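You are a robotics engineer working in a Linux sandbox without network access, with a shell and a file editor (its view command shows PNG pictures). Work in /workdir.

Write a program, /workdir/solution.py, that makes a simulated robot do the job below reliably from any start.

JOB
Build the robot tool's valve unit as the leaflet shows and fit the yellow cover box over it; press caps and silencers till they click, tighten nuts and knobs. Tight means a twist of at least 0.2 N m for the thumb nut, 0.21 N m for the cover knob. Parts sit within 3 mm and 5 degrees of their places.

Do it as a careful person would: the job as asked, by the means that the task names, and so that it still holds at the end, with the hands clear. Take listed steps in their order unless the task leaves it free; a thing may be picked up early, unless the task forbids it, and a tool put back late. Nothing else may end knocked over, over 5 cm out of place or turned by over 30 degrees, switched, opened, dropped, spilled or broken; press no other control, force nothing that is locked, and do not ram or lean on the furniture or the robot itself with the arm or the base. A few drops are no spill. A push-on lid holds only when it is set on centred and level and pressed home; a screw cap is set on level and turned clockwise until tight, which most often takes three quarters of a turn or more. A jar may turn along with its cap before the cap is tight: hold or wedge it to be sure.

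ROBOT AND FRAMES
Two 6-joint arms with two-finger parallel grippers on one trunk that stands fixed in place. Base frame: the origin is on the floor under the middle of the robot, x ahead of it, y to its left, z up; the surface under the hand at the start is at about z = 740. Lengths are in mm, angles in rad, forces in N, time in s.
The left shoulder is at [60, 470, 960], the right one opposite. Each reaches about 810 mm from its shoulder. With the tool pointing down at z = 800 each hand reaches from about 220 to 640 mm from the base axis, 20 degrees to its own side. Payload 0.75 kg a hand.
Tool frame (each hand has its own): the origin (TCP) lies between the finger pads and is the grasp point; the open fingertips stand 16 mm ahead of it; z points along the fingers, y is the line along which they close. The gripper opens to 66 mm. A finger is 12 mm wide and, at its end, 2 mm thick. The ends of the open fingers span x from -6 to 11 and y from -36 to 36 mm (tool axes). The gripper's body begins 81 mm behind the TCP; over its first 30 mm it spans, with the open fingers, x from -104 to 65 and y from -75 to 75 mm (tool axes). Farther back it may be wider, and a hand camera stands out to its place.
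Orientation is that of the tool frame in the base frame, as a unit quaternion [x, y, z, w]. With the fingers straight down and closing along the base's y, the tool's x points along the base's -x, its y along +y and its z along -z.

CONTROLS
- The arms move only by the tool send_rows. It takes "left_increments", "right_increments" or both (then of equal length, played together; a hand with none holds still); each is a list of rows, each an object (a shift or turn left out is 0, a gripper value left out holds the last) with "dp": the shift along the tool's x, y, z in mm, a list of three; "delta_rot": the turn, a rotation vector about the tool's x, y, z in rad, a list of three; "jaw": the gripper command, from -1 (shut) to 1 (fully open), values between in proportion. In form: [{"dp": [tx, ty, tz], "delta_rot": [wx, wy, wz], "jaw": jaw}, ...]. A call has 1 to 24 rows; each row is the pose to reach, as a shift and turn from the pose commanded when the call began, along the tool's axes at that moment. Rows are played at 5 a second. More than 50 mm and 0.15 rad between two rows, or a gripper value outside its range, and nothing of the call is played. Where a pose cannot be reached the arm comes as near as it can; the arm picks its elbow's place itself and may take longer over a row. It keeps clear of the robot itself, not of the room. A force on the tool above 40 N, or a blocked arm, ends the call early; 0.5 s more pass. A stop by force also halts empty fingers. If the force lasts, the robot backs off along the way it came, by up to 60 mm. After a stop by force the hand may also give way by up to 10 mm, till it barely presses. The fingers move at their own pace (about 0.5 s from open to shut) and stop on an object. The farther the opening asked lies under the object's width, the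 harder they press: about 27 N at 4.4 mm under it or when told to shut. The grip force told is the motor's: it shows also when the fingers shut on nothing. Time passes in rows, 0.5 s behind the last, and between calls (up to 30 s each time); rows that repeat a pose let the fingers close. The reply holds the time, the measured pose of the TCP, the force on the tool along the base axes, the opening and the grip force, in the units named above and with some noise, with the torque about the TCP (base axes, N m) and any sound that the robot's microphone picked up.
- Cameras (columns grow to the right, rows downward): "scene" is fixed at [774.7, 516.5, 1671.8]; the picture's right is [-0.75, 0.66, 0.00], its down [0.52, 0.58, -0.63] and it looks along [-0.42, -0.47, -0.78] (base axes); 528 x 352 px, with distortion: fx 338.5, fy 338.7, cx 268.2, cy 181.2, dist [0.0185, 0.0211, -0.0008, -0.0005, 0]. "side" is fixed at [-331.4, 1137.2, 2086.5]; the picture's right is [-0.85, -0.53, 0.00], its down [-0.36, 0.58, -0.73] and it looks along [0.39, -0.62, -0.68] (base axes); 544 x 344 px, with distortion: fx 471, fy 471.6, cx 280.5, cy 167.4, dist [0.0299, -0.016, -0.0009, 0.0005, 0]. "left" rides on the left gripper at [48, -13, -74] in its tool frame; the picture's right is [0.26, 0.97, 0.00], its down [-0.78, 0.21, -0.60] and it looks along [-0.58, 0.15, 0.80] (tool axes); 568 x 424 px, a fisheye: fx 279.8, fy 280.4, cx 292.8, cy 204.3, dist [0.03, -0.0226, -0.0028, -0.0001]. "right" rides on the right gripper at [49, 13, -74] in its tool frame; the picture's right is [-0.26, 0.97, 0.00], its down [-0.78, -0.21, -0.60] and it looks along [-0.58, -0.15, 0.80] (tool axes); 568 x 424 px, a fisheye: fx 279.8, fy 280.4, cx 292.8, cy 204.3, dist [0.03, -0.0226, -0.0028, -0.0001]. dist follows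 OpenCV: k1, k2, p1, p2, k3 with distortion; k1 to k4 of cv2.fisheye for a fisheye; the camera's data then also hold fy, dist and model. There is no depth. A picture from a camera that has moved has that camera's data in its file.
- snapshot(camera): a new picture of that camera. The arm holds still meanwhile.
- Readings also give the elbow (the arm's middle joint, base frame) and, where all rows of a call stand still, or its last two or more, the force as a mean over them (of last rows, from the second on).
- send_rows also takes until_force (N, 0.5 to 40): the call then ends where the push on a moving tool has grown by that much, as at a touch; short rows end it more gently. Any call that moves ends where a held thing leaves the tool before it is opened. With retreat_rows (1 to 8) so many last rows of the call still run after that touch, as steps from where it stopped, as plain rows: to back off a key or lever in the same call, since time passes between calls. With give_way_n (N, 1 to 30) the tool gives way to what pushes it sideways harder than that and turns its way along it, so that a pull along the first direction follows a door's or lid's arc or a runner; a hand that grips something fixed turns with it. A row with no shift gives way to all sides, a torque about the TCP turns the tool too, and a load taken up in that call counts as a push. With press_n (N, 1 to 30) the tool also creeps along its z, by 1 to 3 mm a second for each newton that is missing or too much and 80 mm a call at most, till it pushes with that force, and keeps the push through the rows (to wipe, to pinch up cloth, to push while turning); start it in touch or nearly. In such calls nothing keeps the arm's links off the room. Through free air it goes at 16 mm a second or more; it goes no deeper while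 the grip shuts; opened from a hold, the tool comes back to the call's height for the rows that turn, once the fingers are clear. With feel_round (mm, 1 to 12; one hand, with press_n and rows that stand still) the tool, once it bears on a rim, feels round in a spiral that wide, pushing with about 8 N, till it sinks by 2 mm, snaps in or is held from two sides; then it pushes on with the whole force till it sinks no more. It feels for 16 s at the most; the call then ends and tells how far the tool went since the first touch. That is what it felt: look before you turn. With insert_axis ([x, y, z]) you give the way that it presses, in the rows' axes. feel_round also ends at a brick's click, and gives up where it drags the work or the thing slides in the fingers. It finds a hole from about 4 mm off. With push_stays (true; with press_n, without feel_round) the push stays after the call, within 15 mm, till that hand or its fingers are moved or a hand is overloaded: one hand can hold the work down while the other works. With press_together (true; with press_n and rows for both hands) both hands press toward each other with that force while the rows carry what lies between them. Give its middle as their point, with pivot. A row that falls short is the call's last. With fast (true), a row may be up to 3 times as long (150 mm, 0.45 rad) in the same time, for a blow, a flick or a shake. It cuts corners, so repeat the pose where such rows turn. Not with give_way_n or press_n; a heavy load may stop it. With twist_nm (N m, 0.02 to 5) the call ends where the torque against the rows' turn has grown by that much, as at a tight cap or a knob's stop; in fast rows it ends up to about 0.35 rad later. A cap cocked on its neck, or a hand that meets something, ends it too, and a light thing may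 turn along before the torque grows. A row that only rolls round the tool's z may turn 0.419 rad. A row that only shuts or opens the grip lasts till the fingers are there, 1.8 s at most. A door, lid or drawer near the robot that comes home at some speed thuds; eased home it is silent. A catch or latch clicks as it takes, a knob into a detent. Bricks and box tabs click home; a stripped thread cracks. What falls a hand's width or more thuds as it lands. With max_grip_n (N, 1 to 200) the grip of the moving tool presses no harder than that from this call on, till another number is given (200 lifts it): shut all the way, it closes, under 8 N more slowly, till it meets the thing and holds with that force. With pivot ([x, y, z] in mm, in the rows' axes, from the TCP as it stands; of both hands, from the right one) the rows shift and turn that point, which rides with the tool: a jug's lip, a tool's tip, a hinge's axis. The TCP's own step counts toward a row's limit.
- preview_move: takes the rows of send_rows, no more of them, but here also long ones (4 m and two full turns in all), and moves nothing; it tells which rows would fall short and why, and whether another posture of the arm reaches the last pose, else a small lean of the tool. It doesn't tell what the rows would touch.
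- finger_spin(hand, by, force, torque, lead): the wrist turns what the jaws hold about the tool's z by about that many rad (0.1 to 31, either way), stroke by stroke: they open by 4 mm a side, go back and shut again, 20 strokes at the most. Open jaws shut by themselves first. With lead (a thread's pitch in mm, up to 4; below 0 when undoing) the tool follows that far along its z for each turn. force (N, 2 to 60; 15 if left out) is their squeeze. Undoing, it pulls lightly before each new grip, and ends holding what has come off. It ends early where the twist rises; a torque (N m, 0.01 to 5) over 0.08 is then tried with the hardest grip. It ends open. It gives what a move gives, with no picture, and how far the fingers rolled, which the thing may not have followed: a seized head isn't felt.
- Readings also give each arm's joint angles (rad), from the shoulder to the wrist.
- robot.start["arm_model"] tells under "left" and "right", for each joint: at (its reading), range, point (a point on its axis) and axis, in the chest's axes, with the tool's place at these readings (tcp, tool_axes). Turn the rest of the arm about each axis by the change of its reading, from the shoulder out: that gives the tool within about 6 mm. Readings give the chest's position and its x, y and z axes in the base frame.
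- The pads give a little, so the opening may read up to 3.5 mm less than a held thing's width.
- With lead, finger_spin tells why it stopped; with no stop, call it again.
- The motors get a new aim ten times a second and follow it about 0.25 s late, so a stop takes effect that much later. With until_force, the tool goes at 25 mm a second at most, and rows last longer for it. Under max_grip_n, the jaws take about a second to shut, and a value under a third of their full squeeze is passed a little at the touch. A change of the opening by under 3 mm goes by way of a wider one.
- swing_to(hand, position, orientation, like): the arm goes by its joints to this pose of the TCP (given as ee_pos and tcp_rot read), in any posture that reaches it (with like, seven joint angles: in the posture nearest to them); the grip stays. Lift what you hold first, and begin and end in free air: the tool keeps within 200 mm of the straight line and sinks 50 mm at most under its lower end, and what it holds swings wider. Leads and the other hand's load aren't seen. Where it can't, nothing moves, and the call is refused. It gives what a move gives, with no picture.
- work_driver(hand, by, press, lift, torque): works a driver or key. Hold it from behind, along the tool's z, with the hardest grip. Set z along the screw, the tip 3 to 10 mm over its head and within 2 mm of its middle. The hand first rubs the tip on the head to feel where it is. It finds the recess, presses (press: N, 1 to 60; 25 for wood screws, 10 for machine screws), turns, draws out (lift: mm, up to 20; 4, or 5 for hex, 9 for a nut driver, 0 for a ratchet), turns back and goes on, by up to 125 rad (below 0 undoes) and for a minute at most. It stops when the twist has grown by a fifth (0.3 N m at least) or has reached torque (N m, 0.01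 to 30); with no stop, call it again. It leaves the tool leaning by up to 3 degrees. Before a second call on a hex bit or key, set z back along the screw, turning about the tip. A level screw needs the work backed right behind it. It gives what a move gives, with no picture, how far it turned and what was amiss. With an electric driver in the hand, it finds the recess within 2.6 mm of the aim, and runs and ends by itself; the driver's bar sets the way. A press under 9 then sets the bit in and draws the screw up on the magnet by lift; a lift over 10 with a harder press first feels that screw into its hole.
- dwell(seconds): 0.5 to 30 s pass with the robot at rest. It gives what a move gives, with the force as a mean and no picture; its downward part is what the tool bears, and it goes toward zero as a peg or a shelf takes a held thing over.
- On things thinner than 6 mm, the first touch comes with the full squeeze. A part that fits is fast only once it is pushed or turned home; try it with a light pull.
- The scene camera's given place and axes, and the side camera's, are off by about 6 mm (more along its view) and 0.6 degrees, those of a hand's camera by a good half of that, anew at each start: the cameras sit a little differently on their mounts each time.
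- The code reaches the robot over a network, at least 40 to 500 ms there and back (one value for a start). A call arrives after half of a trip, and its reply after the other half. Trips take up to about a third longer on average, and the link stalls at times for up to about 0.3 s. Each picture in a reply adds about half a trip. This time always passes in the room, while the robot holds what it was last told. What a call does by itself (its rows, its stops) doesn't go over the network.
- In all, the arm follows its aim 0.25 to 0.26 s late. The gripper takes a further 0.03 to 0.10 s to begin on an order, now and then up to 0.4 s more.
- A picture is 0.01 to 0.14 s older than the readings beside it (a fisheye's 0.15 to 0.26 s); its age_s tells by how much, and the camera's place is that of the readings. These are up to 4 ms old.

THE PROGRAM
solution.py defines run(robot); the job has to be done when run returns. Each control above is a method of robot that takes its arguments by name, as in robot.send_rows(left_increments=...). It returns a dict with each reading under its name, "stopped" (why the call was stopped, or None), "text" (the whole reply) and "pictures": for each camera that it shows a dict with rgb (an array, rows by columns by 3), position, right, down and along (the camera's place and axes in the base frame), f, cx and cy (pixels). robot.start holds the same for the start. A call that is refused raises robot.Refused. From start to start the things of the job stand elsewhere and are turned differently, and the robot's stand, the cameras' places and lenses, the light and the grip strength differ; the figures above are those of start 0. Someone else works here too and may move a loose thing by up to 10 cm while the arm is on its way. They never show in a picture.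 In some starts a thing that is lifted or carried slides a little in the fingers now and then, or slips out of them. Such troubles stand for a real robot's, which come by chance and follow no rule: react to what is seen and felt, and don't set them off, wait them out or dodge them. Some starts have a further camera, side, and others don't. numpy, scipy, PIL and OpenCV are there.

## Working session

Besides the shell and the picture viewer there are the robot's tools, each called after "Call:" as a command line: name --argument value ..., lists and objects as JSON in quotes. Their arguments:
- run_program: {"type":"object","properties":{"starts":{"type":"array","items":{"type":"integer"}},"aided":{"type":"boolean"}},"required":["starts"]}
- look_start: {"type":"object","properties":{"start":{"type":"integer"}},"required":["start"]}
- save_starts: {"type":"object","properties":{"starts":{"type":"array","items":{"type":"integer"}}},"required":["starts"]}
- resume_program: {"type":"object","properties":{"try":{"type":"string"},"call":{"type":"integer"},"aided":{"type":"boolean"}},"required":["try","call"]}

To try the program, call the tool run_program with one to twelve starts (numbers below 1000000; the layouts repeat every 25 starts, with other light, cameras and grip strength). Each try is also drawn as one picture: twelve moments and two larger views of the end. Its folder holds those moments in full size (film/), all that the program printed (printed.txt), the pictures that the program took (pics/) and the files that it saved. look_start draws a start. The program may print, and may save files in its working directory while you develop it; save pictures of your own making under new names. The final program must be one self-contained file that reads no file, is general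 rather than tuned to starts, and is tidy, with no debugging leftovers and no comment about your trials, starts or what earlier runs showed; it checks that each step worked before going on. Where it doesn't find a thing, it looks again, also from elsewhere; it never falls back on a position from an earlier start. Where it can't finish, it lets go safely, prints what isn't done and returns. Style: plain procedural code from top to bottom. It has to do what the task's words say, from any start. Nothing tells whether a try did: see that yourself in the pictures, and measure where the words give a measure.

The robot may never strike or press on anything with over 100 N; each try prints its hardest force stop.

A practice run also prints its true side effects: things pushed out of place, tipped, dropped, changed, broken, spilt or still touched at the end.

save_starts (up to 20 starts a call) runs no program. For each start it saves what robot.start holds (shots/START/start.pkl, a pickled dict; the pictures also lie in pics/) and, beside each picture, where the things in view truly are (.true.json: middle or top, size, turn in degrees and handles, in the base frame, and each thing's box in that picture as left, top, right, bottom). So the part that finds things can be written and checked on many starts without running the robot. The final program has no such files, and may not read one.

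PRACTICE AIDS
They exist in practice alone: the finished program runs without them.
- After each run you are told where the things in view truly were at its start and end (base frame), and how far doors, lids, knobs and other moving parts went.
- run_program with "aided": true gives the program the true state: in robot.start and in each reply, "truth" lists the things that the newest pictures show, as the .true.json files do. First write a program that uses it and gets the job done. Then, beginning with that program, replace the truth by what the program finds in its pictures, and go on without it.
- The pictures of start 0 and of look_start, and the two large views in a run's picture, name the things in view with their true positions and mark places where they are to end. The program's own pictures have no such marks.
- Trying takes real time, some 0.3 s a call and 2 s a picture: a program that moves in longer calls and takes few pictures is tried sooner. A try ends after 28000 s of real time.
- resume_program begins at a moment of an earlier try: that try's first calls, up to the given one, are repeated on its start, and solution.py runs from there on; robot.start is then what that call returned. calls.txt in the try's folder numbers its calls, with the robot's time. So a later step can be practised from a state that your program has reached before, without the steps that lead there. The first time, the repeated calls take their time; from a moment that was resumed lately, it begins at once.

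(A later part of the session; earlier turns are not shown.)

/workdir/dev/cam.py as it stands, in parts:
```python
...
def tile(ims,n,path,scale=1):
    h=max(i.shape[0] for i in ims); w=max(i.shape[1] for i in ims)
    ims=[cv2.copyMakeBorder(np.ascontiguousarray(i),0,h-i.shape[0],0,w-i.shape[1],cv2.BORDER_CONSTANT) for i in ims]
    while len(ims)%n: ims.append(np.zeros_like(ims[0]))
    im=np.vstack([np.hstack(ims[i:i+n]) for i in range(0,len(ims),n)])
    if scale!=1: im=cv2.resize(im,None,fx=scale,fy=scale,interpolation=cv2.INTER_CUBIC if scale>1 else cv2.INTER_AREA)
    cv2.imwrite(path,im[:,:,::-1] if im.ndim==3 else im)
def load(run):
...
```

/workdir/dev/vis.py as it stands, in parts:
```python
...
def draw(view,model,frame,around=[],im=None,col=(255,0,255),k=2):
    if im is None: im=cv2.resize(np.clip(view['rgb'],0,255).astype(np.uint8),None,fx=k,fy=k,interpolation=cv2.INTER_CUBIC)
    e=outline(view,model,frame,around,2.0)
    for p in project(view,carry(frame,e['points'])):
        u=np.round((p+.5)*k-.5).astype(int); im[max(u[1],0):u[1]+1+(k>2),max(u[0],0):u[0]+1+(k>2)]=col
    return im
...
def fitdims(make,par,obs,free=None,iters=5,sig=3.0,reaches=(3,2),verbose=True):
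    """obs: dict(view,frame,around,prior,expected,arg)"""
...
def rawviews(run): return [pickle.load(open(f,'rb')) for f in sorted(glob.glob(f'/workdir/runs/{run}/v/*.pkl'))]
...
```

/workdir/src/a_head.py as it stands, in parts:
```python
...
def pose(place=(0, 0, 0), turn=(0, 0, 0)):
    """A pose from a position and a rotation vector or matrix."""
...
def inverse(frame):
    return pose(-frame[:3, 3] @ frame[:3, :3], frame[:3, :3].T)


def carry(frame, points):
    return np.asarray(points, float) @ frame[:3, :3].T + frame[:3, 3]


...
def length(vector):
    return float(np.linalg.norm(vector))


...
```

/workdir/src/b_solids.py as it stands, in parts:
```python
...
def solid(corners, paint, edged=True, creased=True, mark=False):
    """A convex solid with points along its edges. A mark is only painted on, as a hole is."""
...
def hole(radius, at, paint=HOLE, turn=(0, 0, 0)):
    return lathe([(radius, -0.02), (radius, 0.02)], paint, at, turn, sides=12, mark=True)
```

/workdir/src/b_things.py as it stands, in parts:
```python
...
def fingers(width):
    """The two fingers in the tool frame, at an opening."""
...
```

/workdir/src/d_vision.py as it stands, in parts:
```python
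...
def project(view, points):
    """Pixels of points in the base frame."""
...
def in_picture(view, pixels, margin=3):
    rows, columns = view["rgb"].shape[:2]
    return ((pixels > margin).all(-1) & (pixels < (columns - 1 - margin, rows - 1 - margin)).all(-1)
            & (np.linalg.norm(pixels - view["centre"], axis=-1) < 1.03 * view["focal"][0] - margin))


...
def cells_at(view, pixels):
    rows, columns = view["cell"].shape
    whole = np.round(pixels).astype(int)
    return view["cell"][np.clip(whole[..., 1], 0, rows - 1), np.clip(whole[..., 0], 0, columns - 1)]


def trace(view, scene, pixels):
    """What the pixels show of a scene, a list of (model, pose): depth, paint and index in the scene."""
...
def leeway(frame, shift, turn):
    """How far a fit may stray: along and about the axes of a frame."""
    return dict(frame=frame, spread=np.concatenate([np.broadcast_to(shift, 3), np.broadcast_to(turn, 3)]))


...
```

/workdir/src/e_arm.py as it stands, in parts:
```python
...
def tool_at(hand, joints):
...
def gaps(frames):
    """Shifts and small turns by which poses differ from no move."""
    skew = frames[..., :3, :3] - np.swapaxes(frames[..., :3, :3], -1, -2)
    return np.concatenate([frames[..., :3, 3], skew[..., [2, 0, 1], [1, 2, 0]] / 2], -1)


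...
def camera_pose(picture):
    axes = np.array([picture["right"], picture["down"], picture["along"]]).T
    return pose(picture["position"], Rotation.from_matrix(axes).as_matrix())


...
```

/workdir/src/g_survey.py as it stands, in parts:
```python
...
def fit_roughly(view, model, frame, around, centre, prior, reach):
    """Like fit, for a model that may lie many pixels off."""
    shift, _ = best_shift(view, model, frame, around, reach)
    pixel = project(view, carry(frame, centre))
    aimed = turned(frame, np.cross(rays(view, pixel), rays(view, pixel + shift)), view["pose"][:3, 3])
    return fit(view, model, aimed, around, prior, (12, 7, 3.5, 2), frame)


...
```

View /workdir/tmp/a.png

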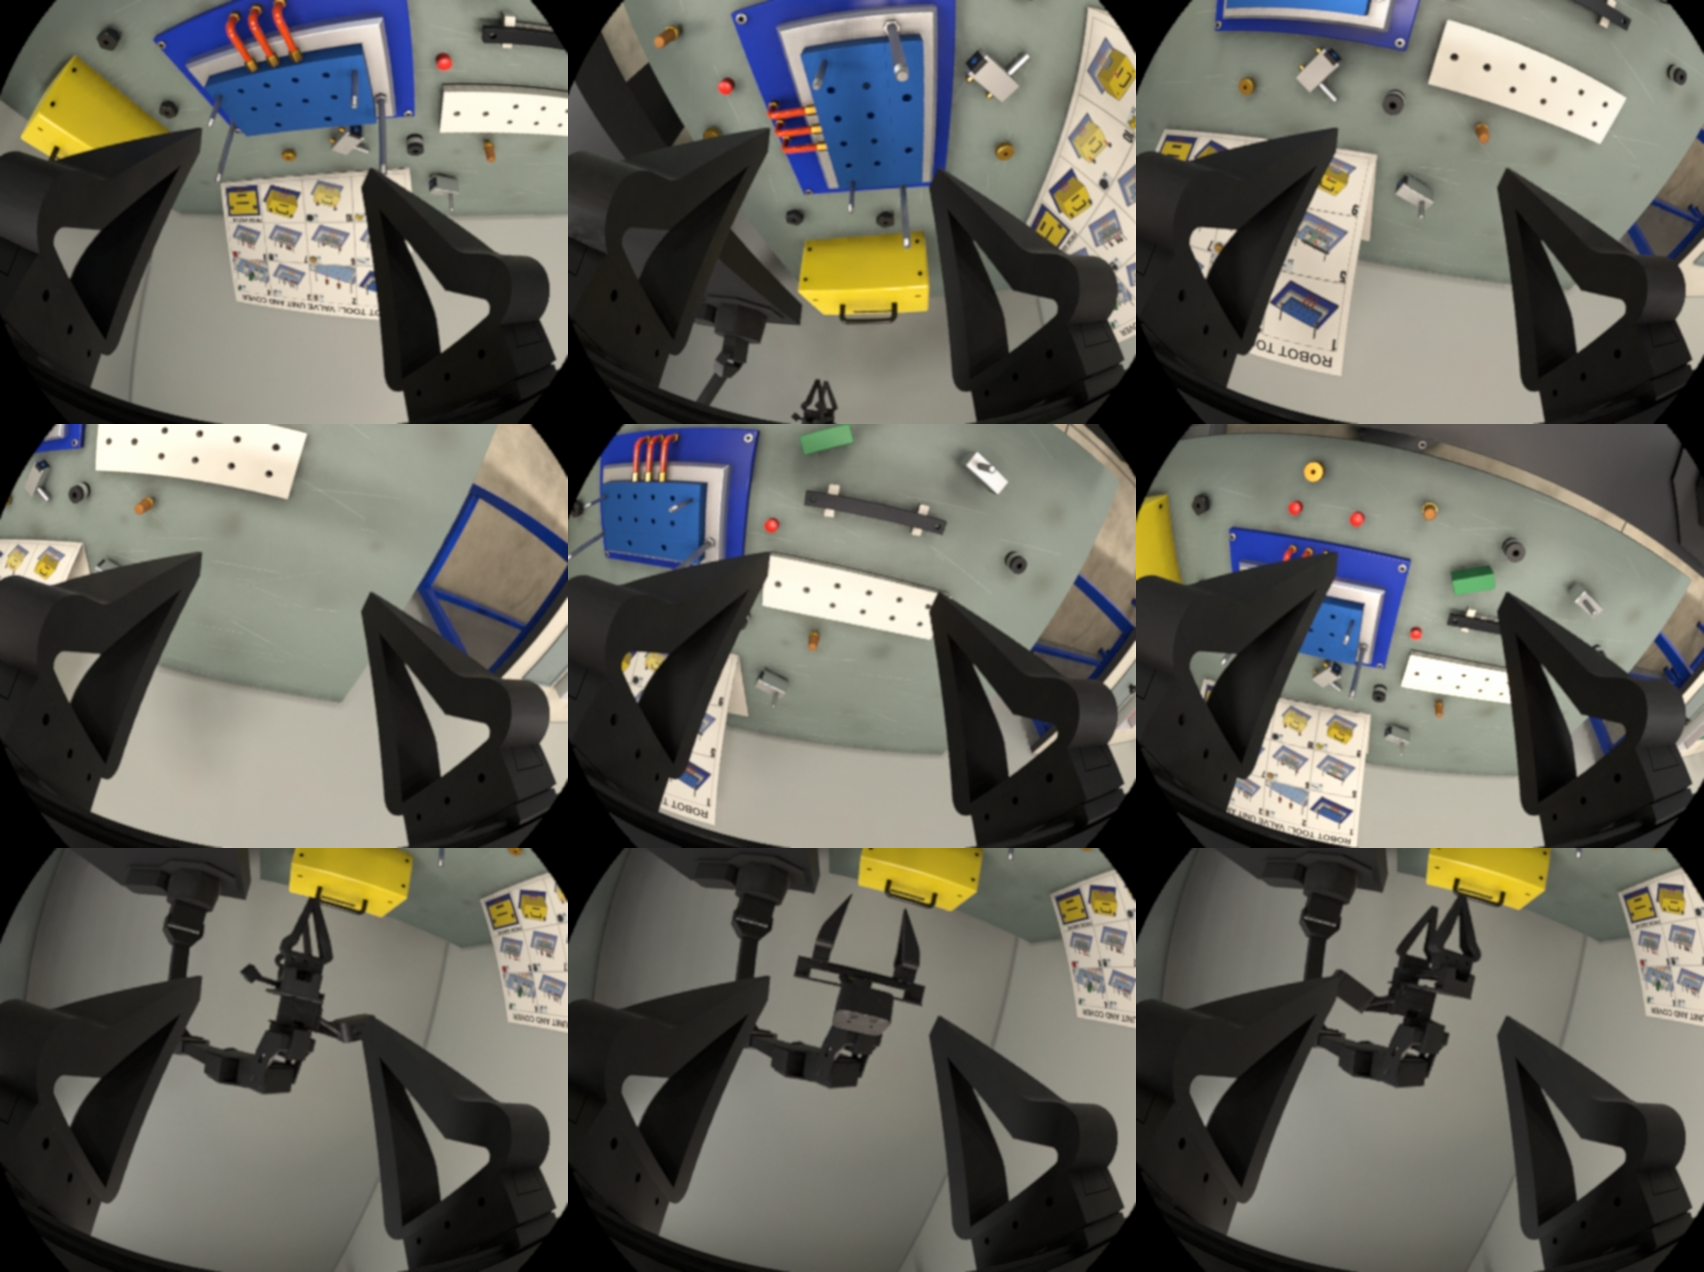

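```bash
cd /workdir && cat > dev/t24.py <<'E'
exec(open('/workdir/dev/t19.py').read().split("if __name__")[0])
def rack(p,a=None):
    m=[box((-p['W'],p['W']),(-p['L'],p['L']),(0,p['h']),WHITE)]
    m+=[hole(3.4,(s*16,p['y0']+k*p['dy'],p['h'])) for s in(1,-1) for k in range(4)]+[hole(4,(0,p['y1']-k*p['d1'],p['h'])) for k in range(2)]
    return m
par=dict(W=40,L=130,h=14,y0=-28,dy=44,y1=-68,d1=41); m=rack(par); obs=[]
for v in VIEWS:
    F=v['F']@pose((95,300,0))
    if not in_picture(v,project(v,F[:3,3]),30) or length(F[:3,3]-v['pose'][:3,3])>420: continue
    pr=leeway(F,(15,15,.7),np.array([.3,.3,2])*DEG); ar=[v['fing'],(FIXTURE,v['F'])]
    r=fit_roughly(v,m,F,ar,(0,0,12),pr,21)
    if r['share']>.4 and r['count']>100: obs.append(dict(view=v,frame=r['pose'],expected=F,prior=pr,around=ar))
obs=obs[::2]; par=fitdims(rack,par,obs,iters=6,reaches=(5,2),verbose=False)
for s in S: 
    e=[gaps(inverse(o['view']['F'])@o['frame'])/[1,1,1,DEG,DEG,DEG] for o in obs if o['view']['s']==s]
    if e: print(s,np.median(e,0))
ims=[draw(o['view'],rack(par),o['frame'],o['around'],k=1) for o in obs[:2]]
# platform edge: brute force over (x0,z0)
best=[]
for x0 in range(130,220,3):
  for z0 in range(700,860,5):
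    P=np.c_[np.full(40,x0),np.linspace(-500,500,40),np.full(40,z0)]; sc=[]
    for v in VIEWS[::2]:
        if v['pose'][0,3]>420: continue
        a,b=project(v,P-4*X+2*Z),project(v,P+4*X-2*Z); ok=in_picture(v,a)&in_picture(v,b)&(a[:,1]<200)
        if v['pose'][0,3]>x0: continue
        sc+=list((LIKENESS[cells_at(v,a[ok]),BLACK]-LIKENESS[cells_at(v,b[ok]),BLACK]))
    best.append((np.sum(sc),x0,z0))
print(sorted(best)[-6:])
V0=[v for v in VIEWS if v['s']==4]; R=rawviews('008_start4'); job=pickle.load(open('tmp/job4.pkl','rb'))
G=[box((-29,26),(-75,75),(-100,-81),BLACK),box((-30,30),(-35,35),(-200,-100),BLACK),box((-104,-30),(-28,28),(-150,-105),BLACK),box((36,65),(-28,2),(-100,-72),BLACK)]
for v,d in zip(V0[-3:],R[-3:]):
    T=tool_at('right',d['job']['right']['joints']+job['right']['errors'][:6])
    G[3]=box((36,65),(-2,28),(-100,-72),BLACK)
    ims.append(cv2.resize(draw(v,G+fingers(66),T,k=3)[80:800,500:1300],(568,511)))
sv=[v for v in VIEWS if v['s']==0 and v['pose'][0,3]<200][:3]
for v in sv[:1]: ims.append(draw(v,[box((-100,best[np.argmax([b[0] for b in best])][1]),(-650,650),(600,max(best)[2]),BLACK)],np.eye(4),k=1))
tile(ims,3,'tmp/a.png')
E
python dev/t24.py
```

```text
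{'W': 40.34, 'L': 130.91, 'h': 11.77, 'y0': -29.77, 'dy': 44.13, 'y1': -69.9, 'd1': 40.29}
sd {'W': 0.07, 'L': 0.15, 'h': 0.13, 'y0': 0.25, 'dy': 0.13, 'y1': 0.28, 'd1': 0.37}
0 [ 95.44 300.55   0.46  -0.05  -0.12  -0.05]
4 [ 94.76 299.63   0.12  -0.    -0.08   0.15]
9 [ 93.93 300.62  -0.44  -0.02   0.05  -0.27]
10 [ 93.92 299.     0.1   -0.05  -0.04   0.16]
12 [ 93.16 301.43   0.25   0.01   0.03   0.11]
15 [ 91.53 301.46  -0.33  -0.05   0.09   0.05]
18 [ 91.59 299.71   0.3   -0.02  -0.13   0.09]
23 [ 94.19 300.76   0.25  -0.03  -0.16   0.03]
[(np.float32(74.66611), 196, 755), (np.float32(75.34097), 196, 780), (np.float32(76.49769), 196, 750), (np.float32(76.66925), 196, 765), (np.float32(78.087555), 196, 775), (np.float32(79.5995), 196, 770)]
```

View /workdir/tmp/a.png

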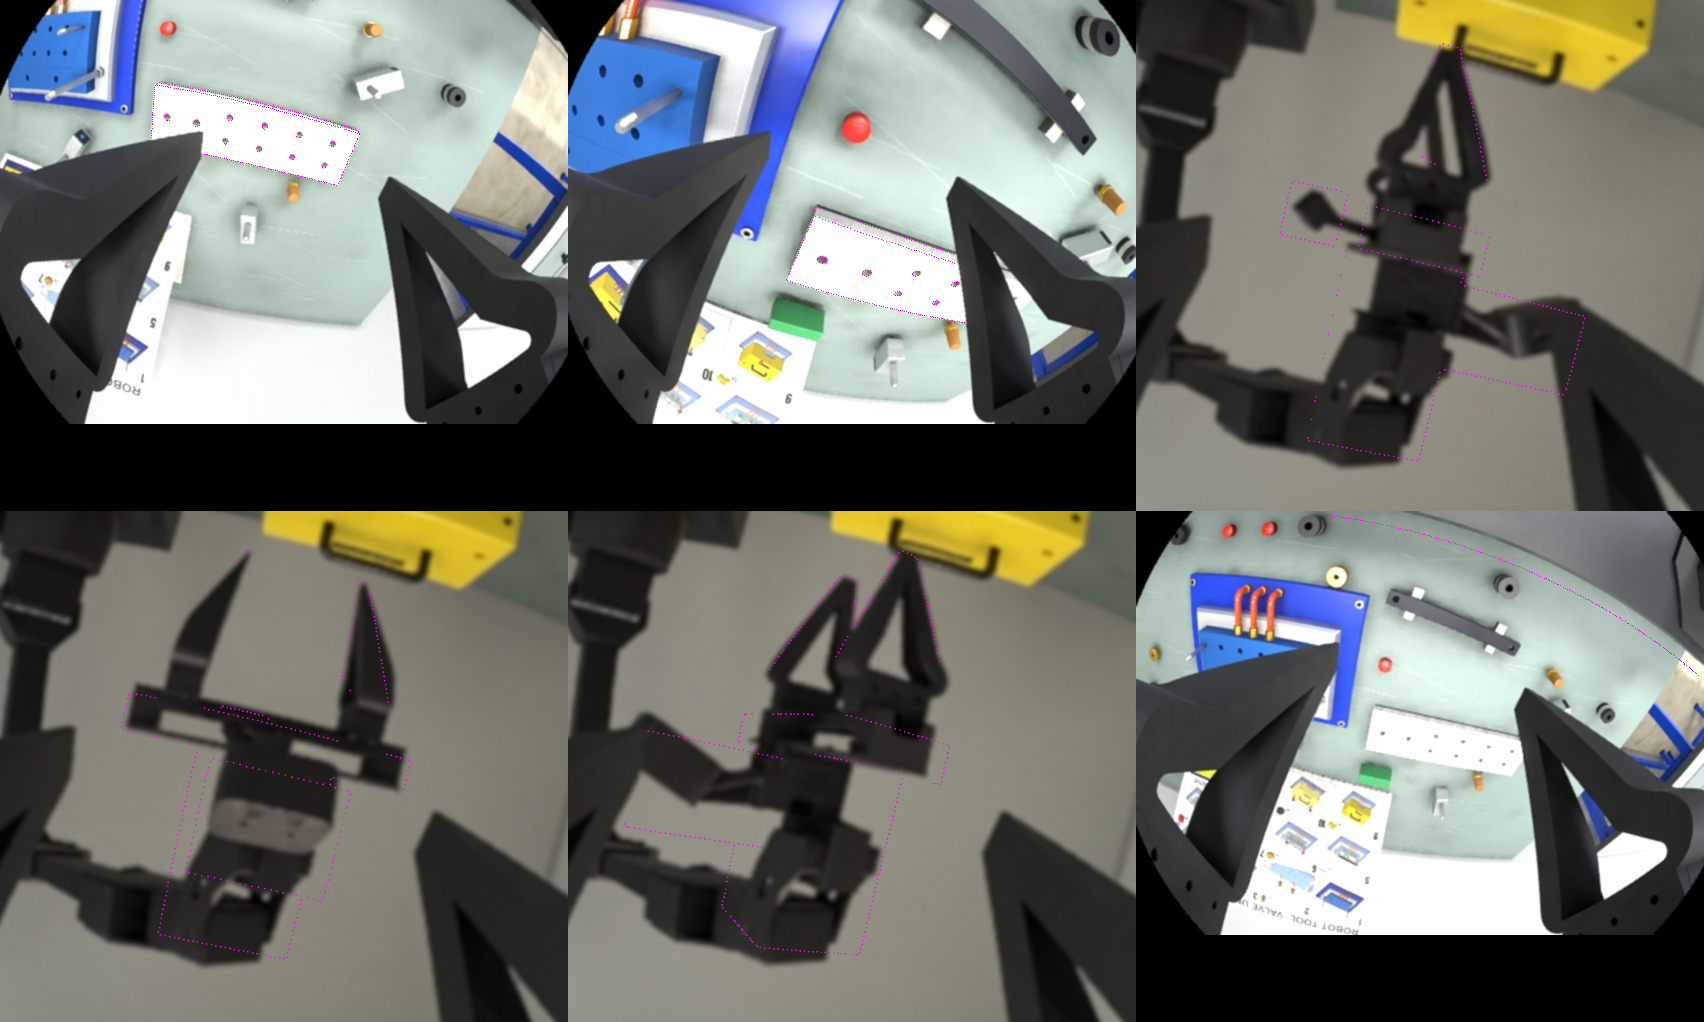

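```bash
cd /workdir && cat > dev/t25.py <<'E'
exec(open('/workdir/dev/t19.py').read().split("if __name__")[0])
def fixedview(s,c):
    p=pickle.load(open(f'shots/{s}/start.pkl','rb'))['pictures'][c]
    return dict(rgb=p['rgb'].astype(np.float32),pose=camera_pose(p),model=p['model'],dist=p['dist'],focal=np.array([p['f'],p['fy']]),centre=np.array([p['cx'],p['cy']]))
def lines(v,segs,k=2):
    im=cv2.resize(np.clip((v['rgb']/255)**.6*255,0,255).astype(np.uint8),None,fx=k,fy=k,interpolation=cv2.INTER_CUBIC)
    for a,b,c in segs:
        for p in project(v,np.linspace(a,b,120)):
            u=((p+.5)*k).astype(int)
            if (u>=0).all(): im[u[1]:u[1]+2,u[0]:u[0]+2]=c
    return im
segs=[((178,-700,z),(178,700,z),c) for z,c in((740,(255,0,0)),(790,(0,255,0)),(840,(0,0,255)))]
ims=[lines(fixedview(0,'scene'),segs)]
sv=sorted([v for v in VIEWS if v['pose'][0,3]<150],key=lambda v:v['pose'][0,3]); print([v['pose'][:3,3] for v in sv])
ims+=[lines(v,segs) for v in sv[:2]]
bv=sorted([v for v in VIEWS if v['pose'][0,3]>300],key=lambda v:v['pose'][0,2]); ims+=[lines(bv[0],segs)]
tile(ims,2,'tmp/a.png',.75)
E
python dev/t25.py
```

```text
[array([  32.24, -106.45,  878.26]), array([ 68.96, 240.66, 891.44]), array([ 71.79,  72.  , 875.99]), array([  93.15, -100.2 ,  883.98]), array([  99.59, -200.7 ,  883.49]), array([104.6 ,  89.18, 887.91]), array([ 106.78, -121.8 ,  881.41]), array([115.55,  34.67, 875.37]), array([ 118.67, -123.5 ,  883.51]), array([ 120.63, -155.79,  887.68]), array([ 130.4 , -286.93,  879.33]), array([131.31,  89.2 , 882.81])]
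```

View /workdir/tmp/a.png

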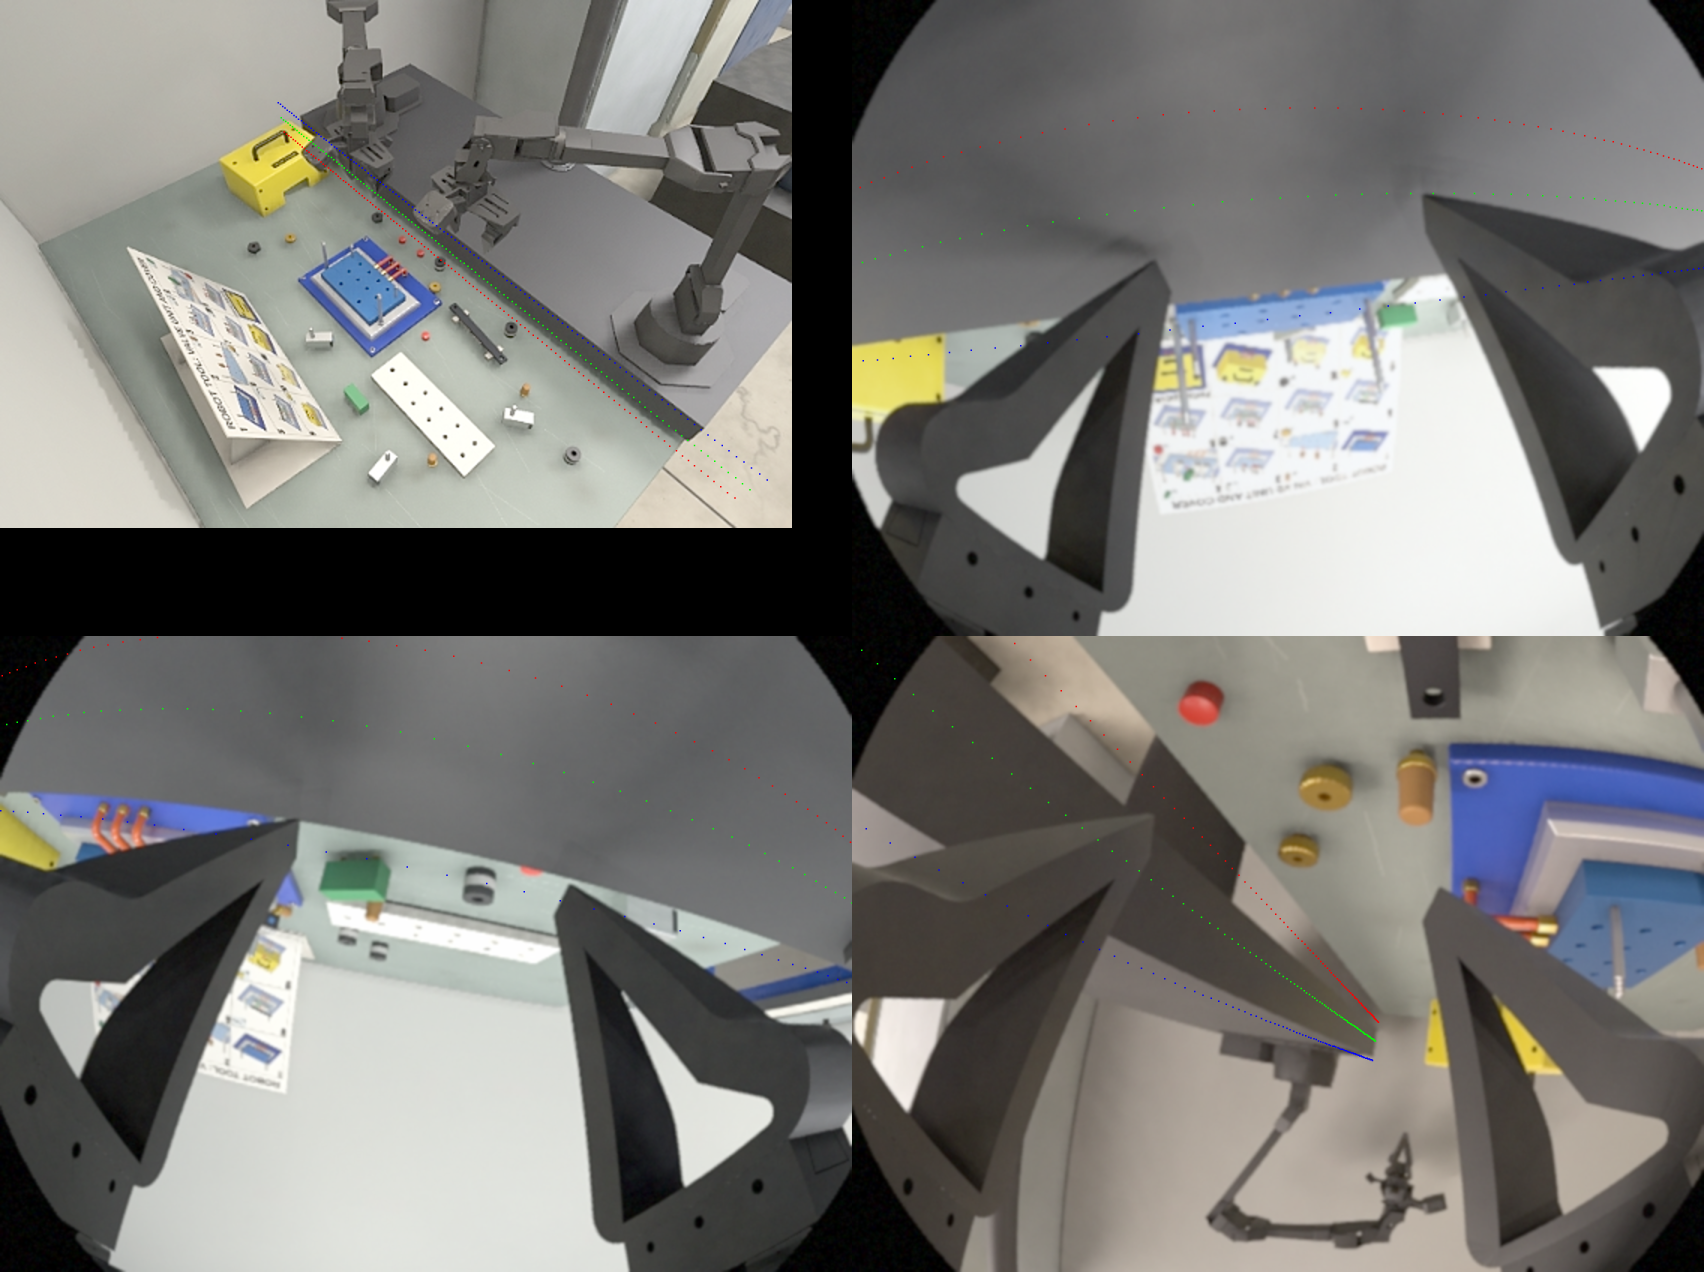

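```bash
cd /workdir && cat > dev/t26.py <<'E'
exec(open('/workdir/dev/t19.py').read().split("if __name__")[0])
def leaf(p,a=None): return [solid([(x,s*p['w'],z) for s in(1,-1) for x,z in((0,0),(p['d'],p['h']),(p['d']+2,p['h']-1),(2,-1))],WHITE)]
par=dict(w=200,d=110,h=280); m=leaf(par); obs=[]
u,w_=np.meshgrid(np.linspace(0,1,14),np.linspace(-1,1,30)); 
for s in S:
    VS=[v for v in VIEWS if v['s']==s]; VS=[v for v in VS if in_picture(v,project(v,carry(v['F'],(290,0,60))),20) and v['pose'][2,3]>980]
    P=np.c_[u.ravel()*110*.6,w_.ravel()*200,u.ravel()*280*.6]; best=(-1e9,)
    for v in VS:
        pp=np.mgrid[0:424:4,0:568:4].reshape(2,-1).T[:,::-1].astype(float); v['fm']=np.isinf(trace(v,[v['fing']],pp)[0].reshape(106,142))
    for x in range(200,330,6):
      for y in range(-120,60,8):
        for a in(-6,-3,0,3,6):
            F=VS[0]['F']@pose((x,y,0),Z*a*DEG); sc=0
            for v in VS[:5]:
                px=project(v,carry(F,P)); ok=in_picture(v,px); q=(px[ok]/4).astype(int); ok2=v['fm'][q[:,1],q[:,0]]
                sc+=(0.35-CHANCE[cells_at(v,px[ok][ok2]),TABLE]).sum()
            best=max(best,(sc,x,y,a))
    F=VS[0]['F']@pose((best[1],best[2],0),Z*best[3]*DEG); print(s,best)
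    for v in VS:
        pr=leeway(F,(15,15,.7),np.array([.2,.2,4])*DEG); ar=[v['fing'],(FIXTURE,v['F'])]
        r=fit(v,m,F,ar,pr,(20,12,7,3))
        if r['share']>.4 and r['count']>100: obs.append(dict(view=v,frame=r['pose'],expected=F,prior=pr,around=ar))
par=fitdims(leaf,par,obs,iters=12,reaches=(6,3),verbose=False,sig=20); ims=[]
for s in S: 
    O=[o for o in obs if o['view']['s']==s]
    if not O: continue
    print(s,np.median([gaps(inverse(o['view']['F'])@o['frame'])/[1,1,1,DEG,DEG,DEG] for o in O],0),[round(o['r']['share'],2) for o in O])
    a,b=np.meshgrid(np.linspace(1,0,310),np.linspace(1,-1,410),indexing='ij'); G=np.stack([a*par['d'],b*par['w'],a*par['h']],-1)
    o=max(O,key=lambda o:o['r']['count']); ims.append(cv2.remap(np.clip(o['view']['rgb'],0,255).astype(np.uint8),project(o['view'],carry(o['frame'],G)).astype(np.float32),None,2))
tile(ims,4,'tmp/a.png')
E
python dev/t26.py
```

```text
0 (np.float32(430.17484), 242, 24, -3)
4 (np.float32(451.92517), 278, -96, 6)
9 (np.float32(355.0424), 272, -24, 6)
10 (np.float32(442.024), 272, -112, 0)
12 (np.float32(443.96927), 266, -56, 6)
15 (np.float32(384.80673), 320, -72, 6)
18 (np.float32(456.34344), 296, -32, 6)
23 (np.float32(374.87524), 248, 56, 0)
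{'w': 211.78, 'd': 128.0, 'h': 262.74}
sd {'w': 0.51, 'd': 3.65, 'h': 0.6}
0 [236.6   27.28   0.02   0.02   0.01  -5.11] [0.65, 0.49]
9 [268.87 -14.81  -0.03   0.07   0.02   4.59] [0.81, 0.77, 0.88]
12 [252.51 -48.62  -0.17  -0.05   0.03   3.85] [0.66, 0.78]
23 [244.91  64.71  -0.     0.06   0.    -1.77] [0.8, 0.67]
```

View /workdir/tmp/a.png

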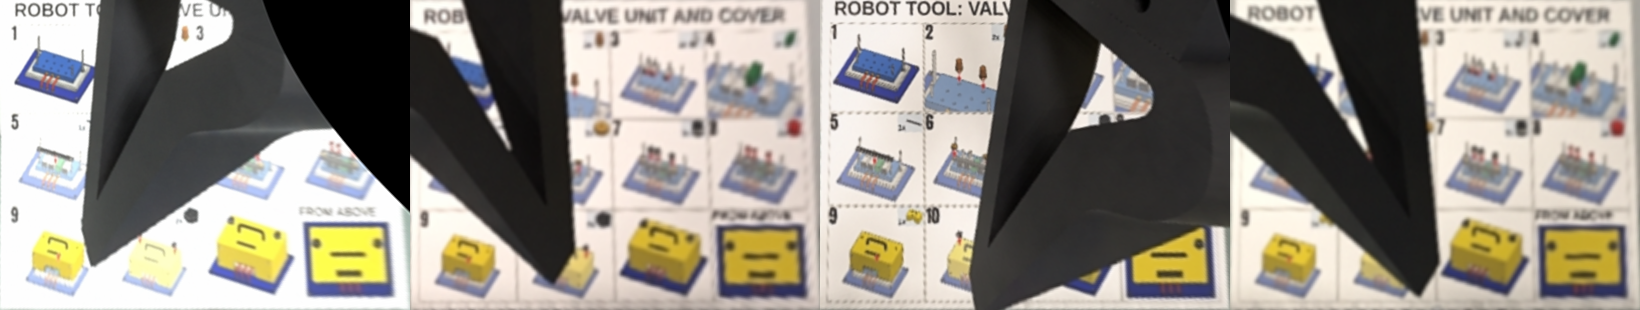

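```bash
cd /workdir && cat > dev/t27.py <<'E'
exec(open('/workdir/dev/t19.py').read().split("if __name__")[0])
GU={0:(236.6,27,-5),4:(272,-96,4),9:(269,-15,4.6),10:(266,-112,0),12:(252,-48,3.9),15:(300,-72,3),18:(285,-32,4),23:(245,65,-1.8)}
ims=[]
for s in S:
    a,b=np.meshgrid(np.linspace(1.0,.52,300),np.linspace(.05,-1.05,480),indexing='ij'); G=np.stack([a*128,b*212,a*263],-1); best=(0,)
    for v in VIEWS:
        if v['s']!=s: continue
        x,y,t=GU[s]; W=carry(v['F']@pose((x,y,0),Z*t*DEG),G); px=project(v,W); q=px[60:260:10,250:470:10].reshape(-1,2)
        ok=in_picture(v,q)&np.isinf(trace(v,[v['fing']],q)[0]); area=abs(np.cross(px[150,361]-px[150,360],px[151,360]-px[150,360]))
        sc=ok.mean()**6*area
        if sc>best[0]: best=(sc,v,px)
    ims.append(cv2.remap(np.clip(best[1]['rgb'],0,255).astype(np.uint8),best[2].astype(np.float32),None,2))
tile(ims,3,'tmp/a.png')
E
python dev/t27.py 2>&1 | grep -v Warn | head
```

```text
  ok=in_picture(v,q)&np.isinf(trace(v,[v['fing']],q)[0]); area=abs(np.cross(px[150,361]-px[150,360],px[151,360]-px[150,360]))
```

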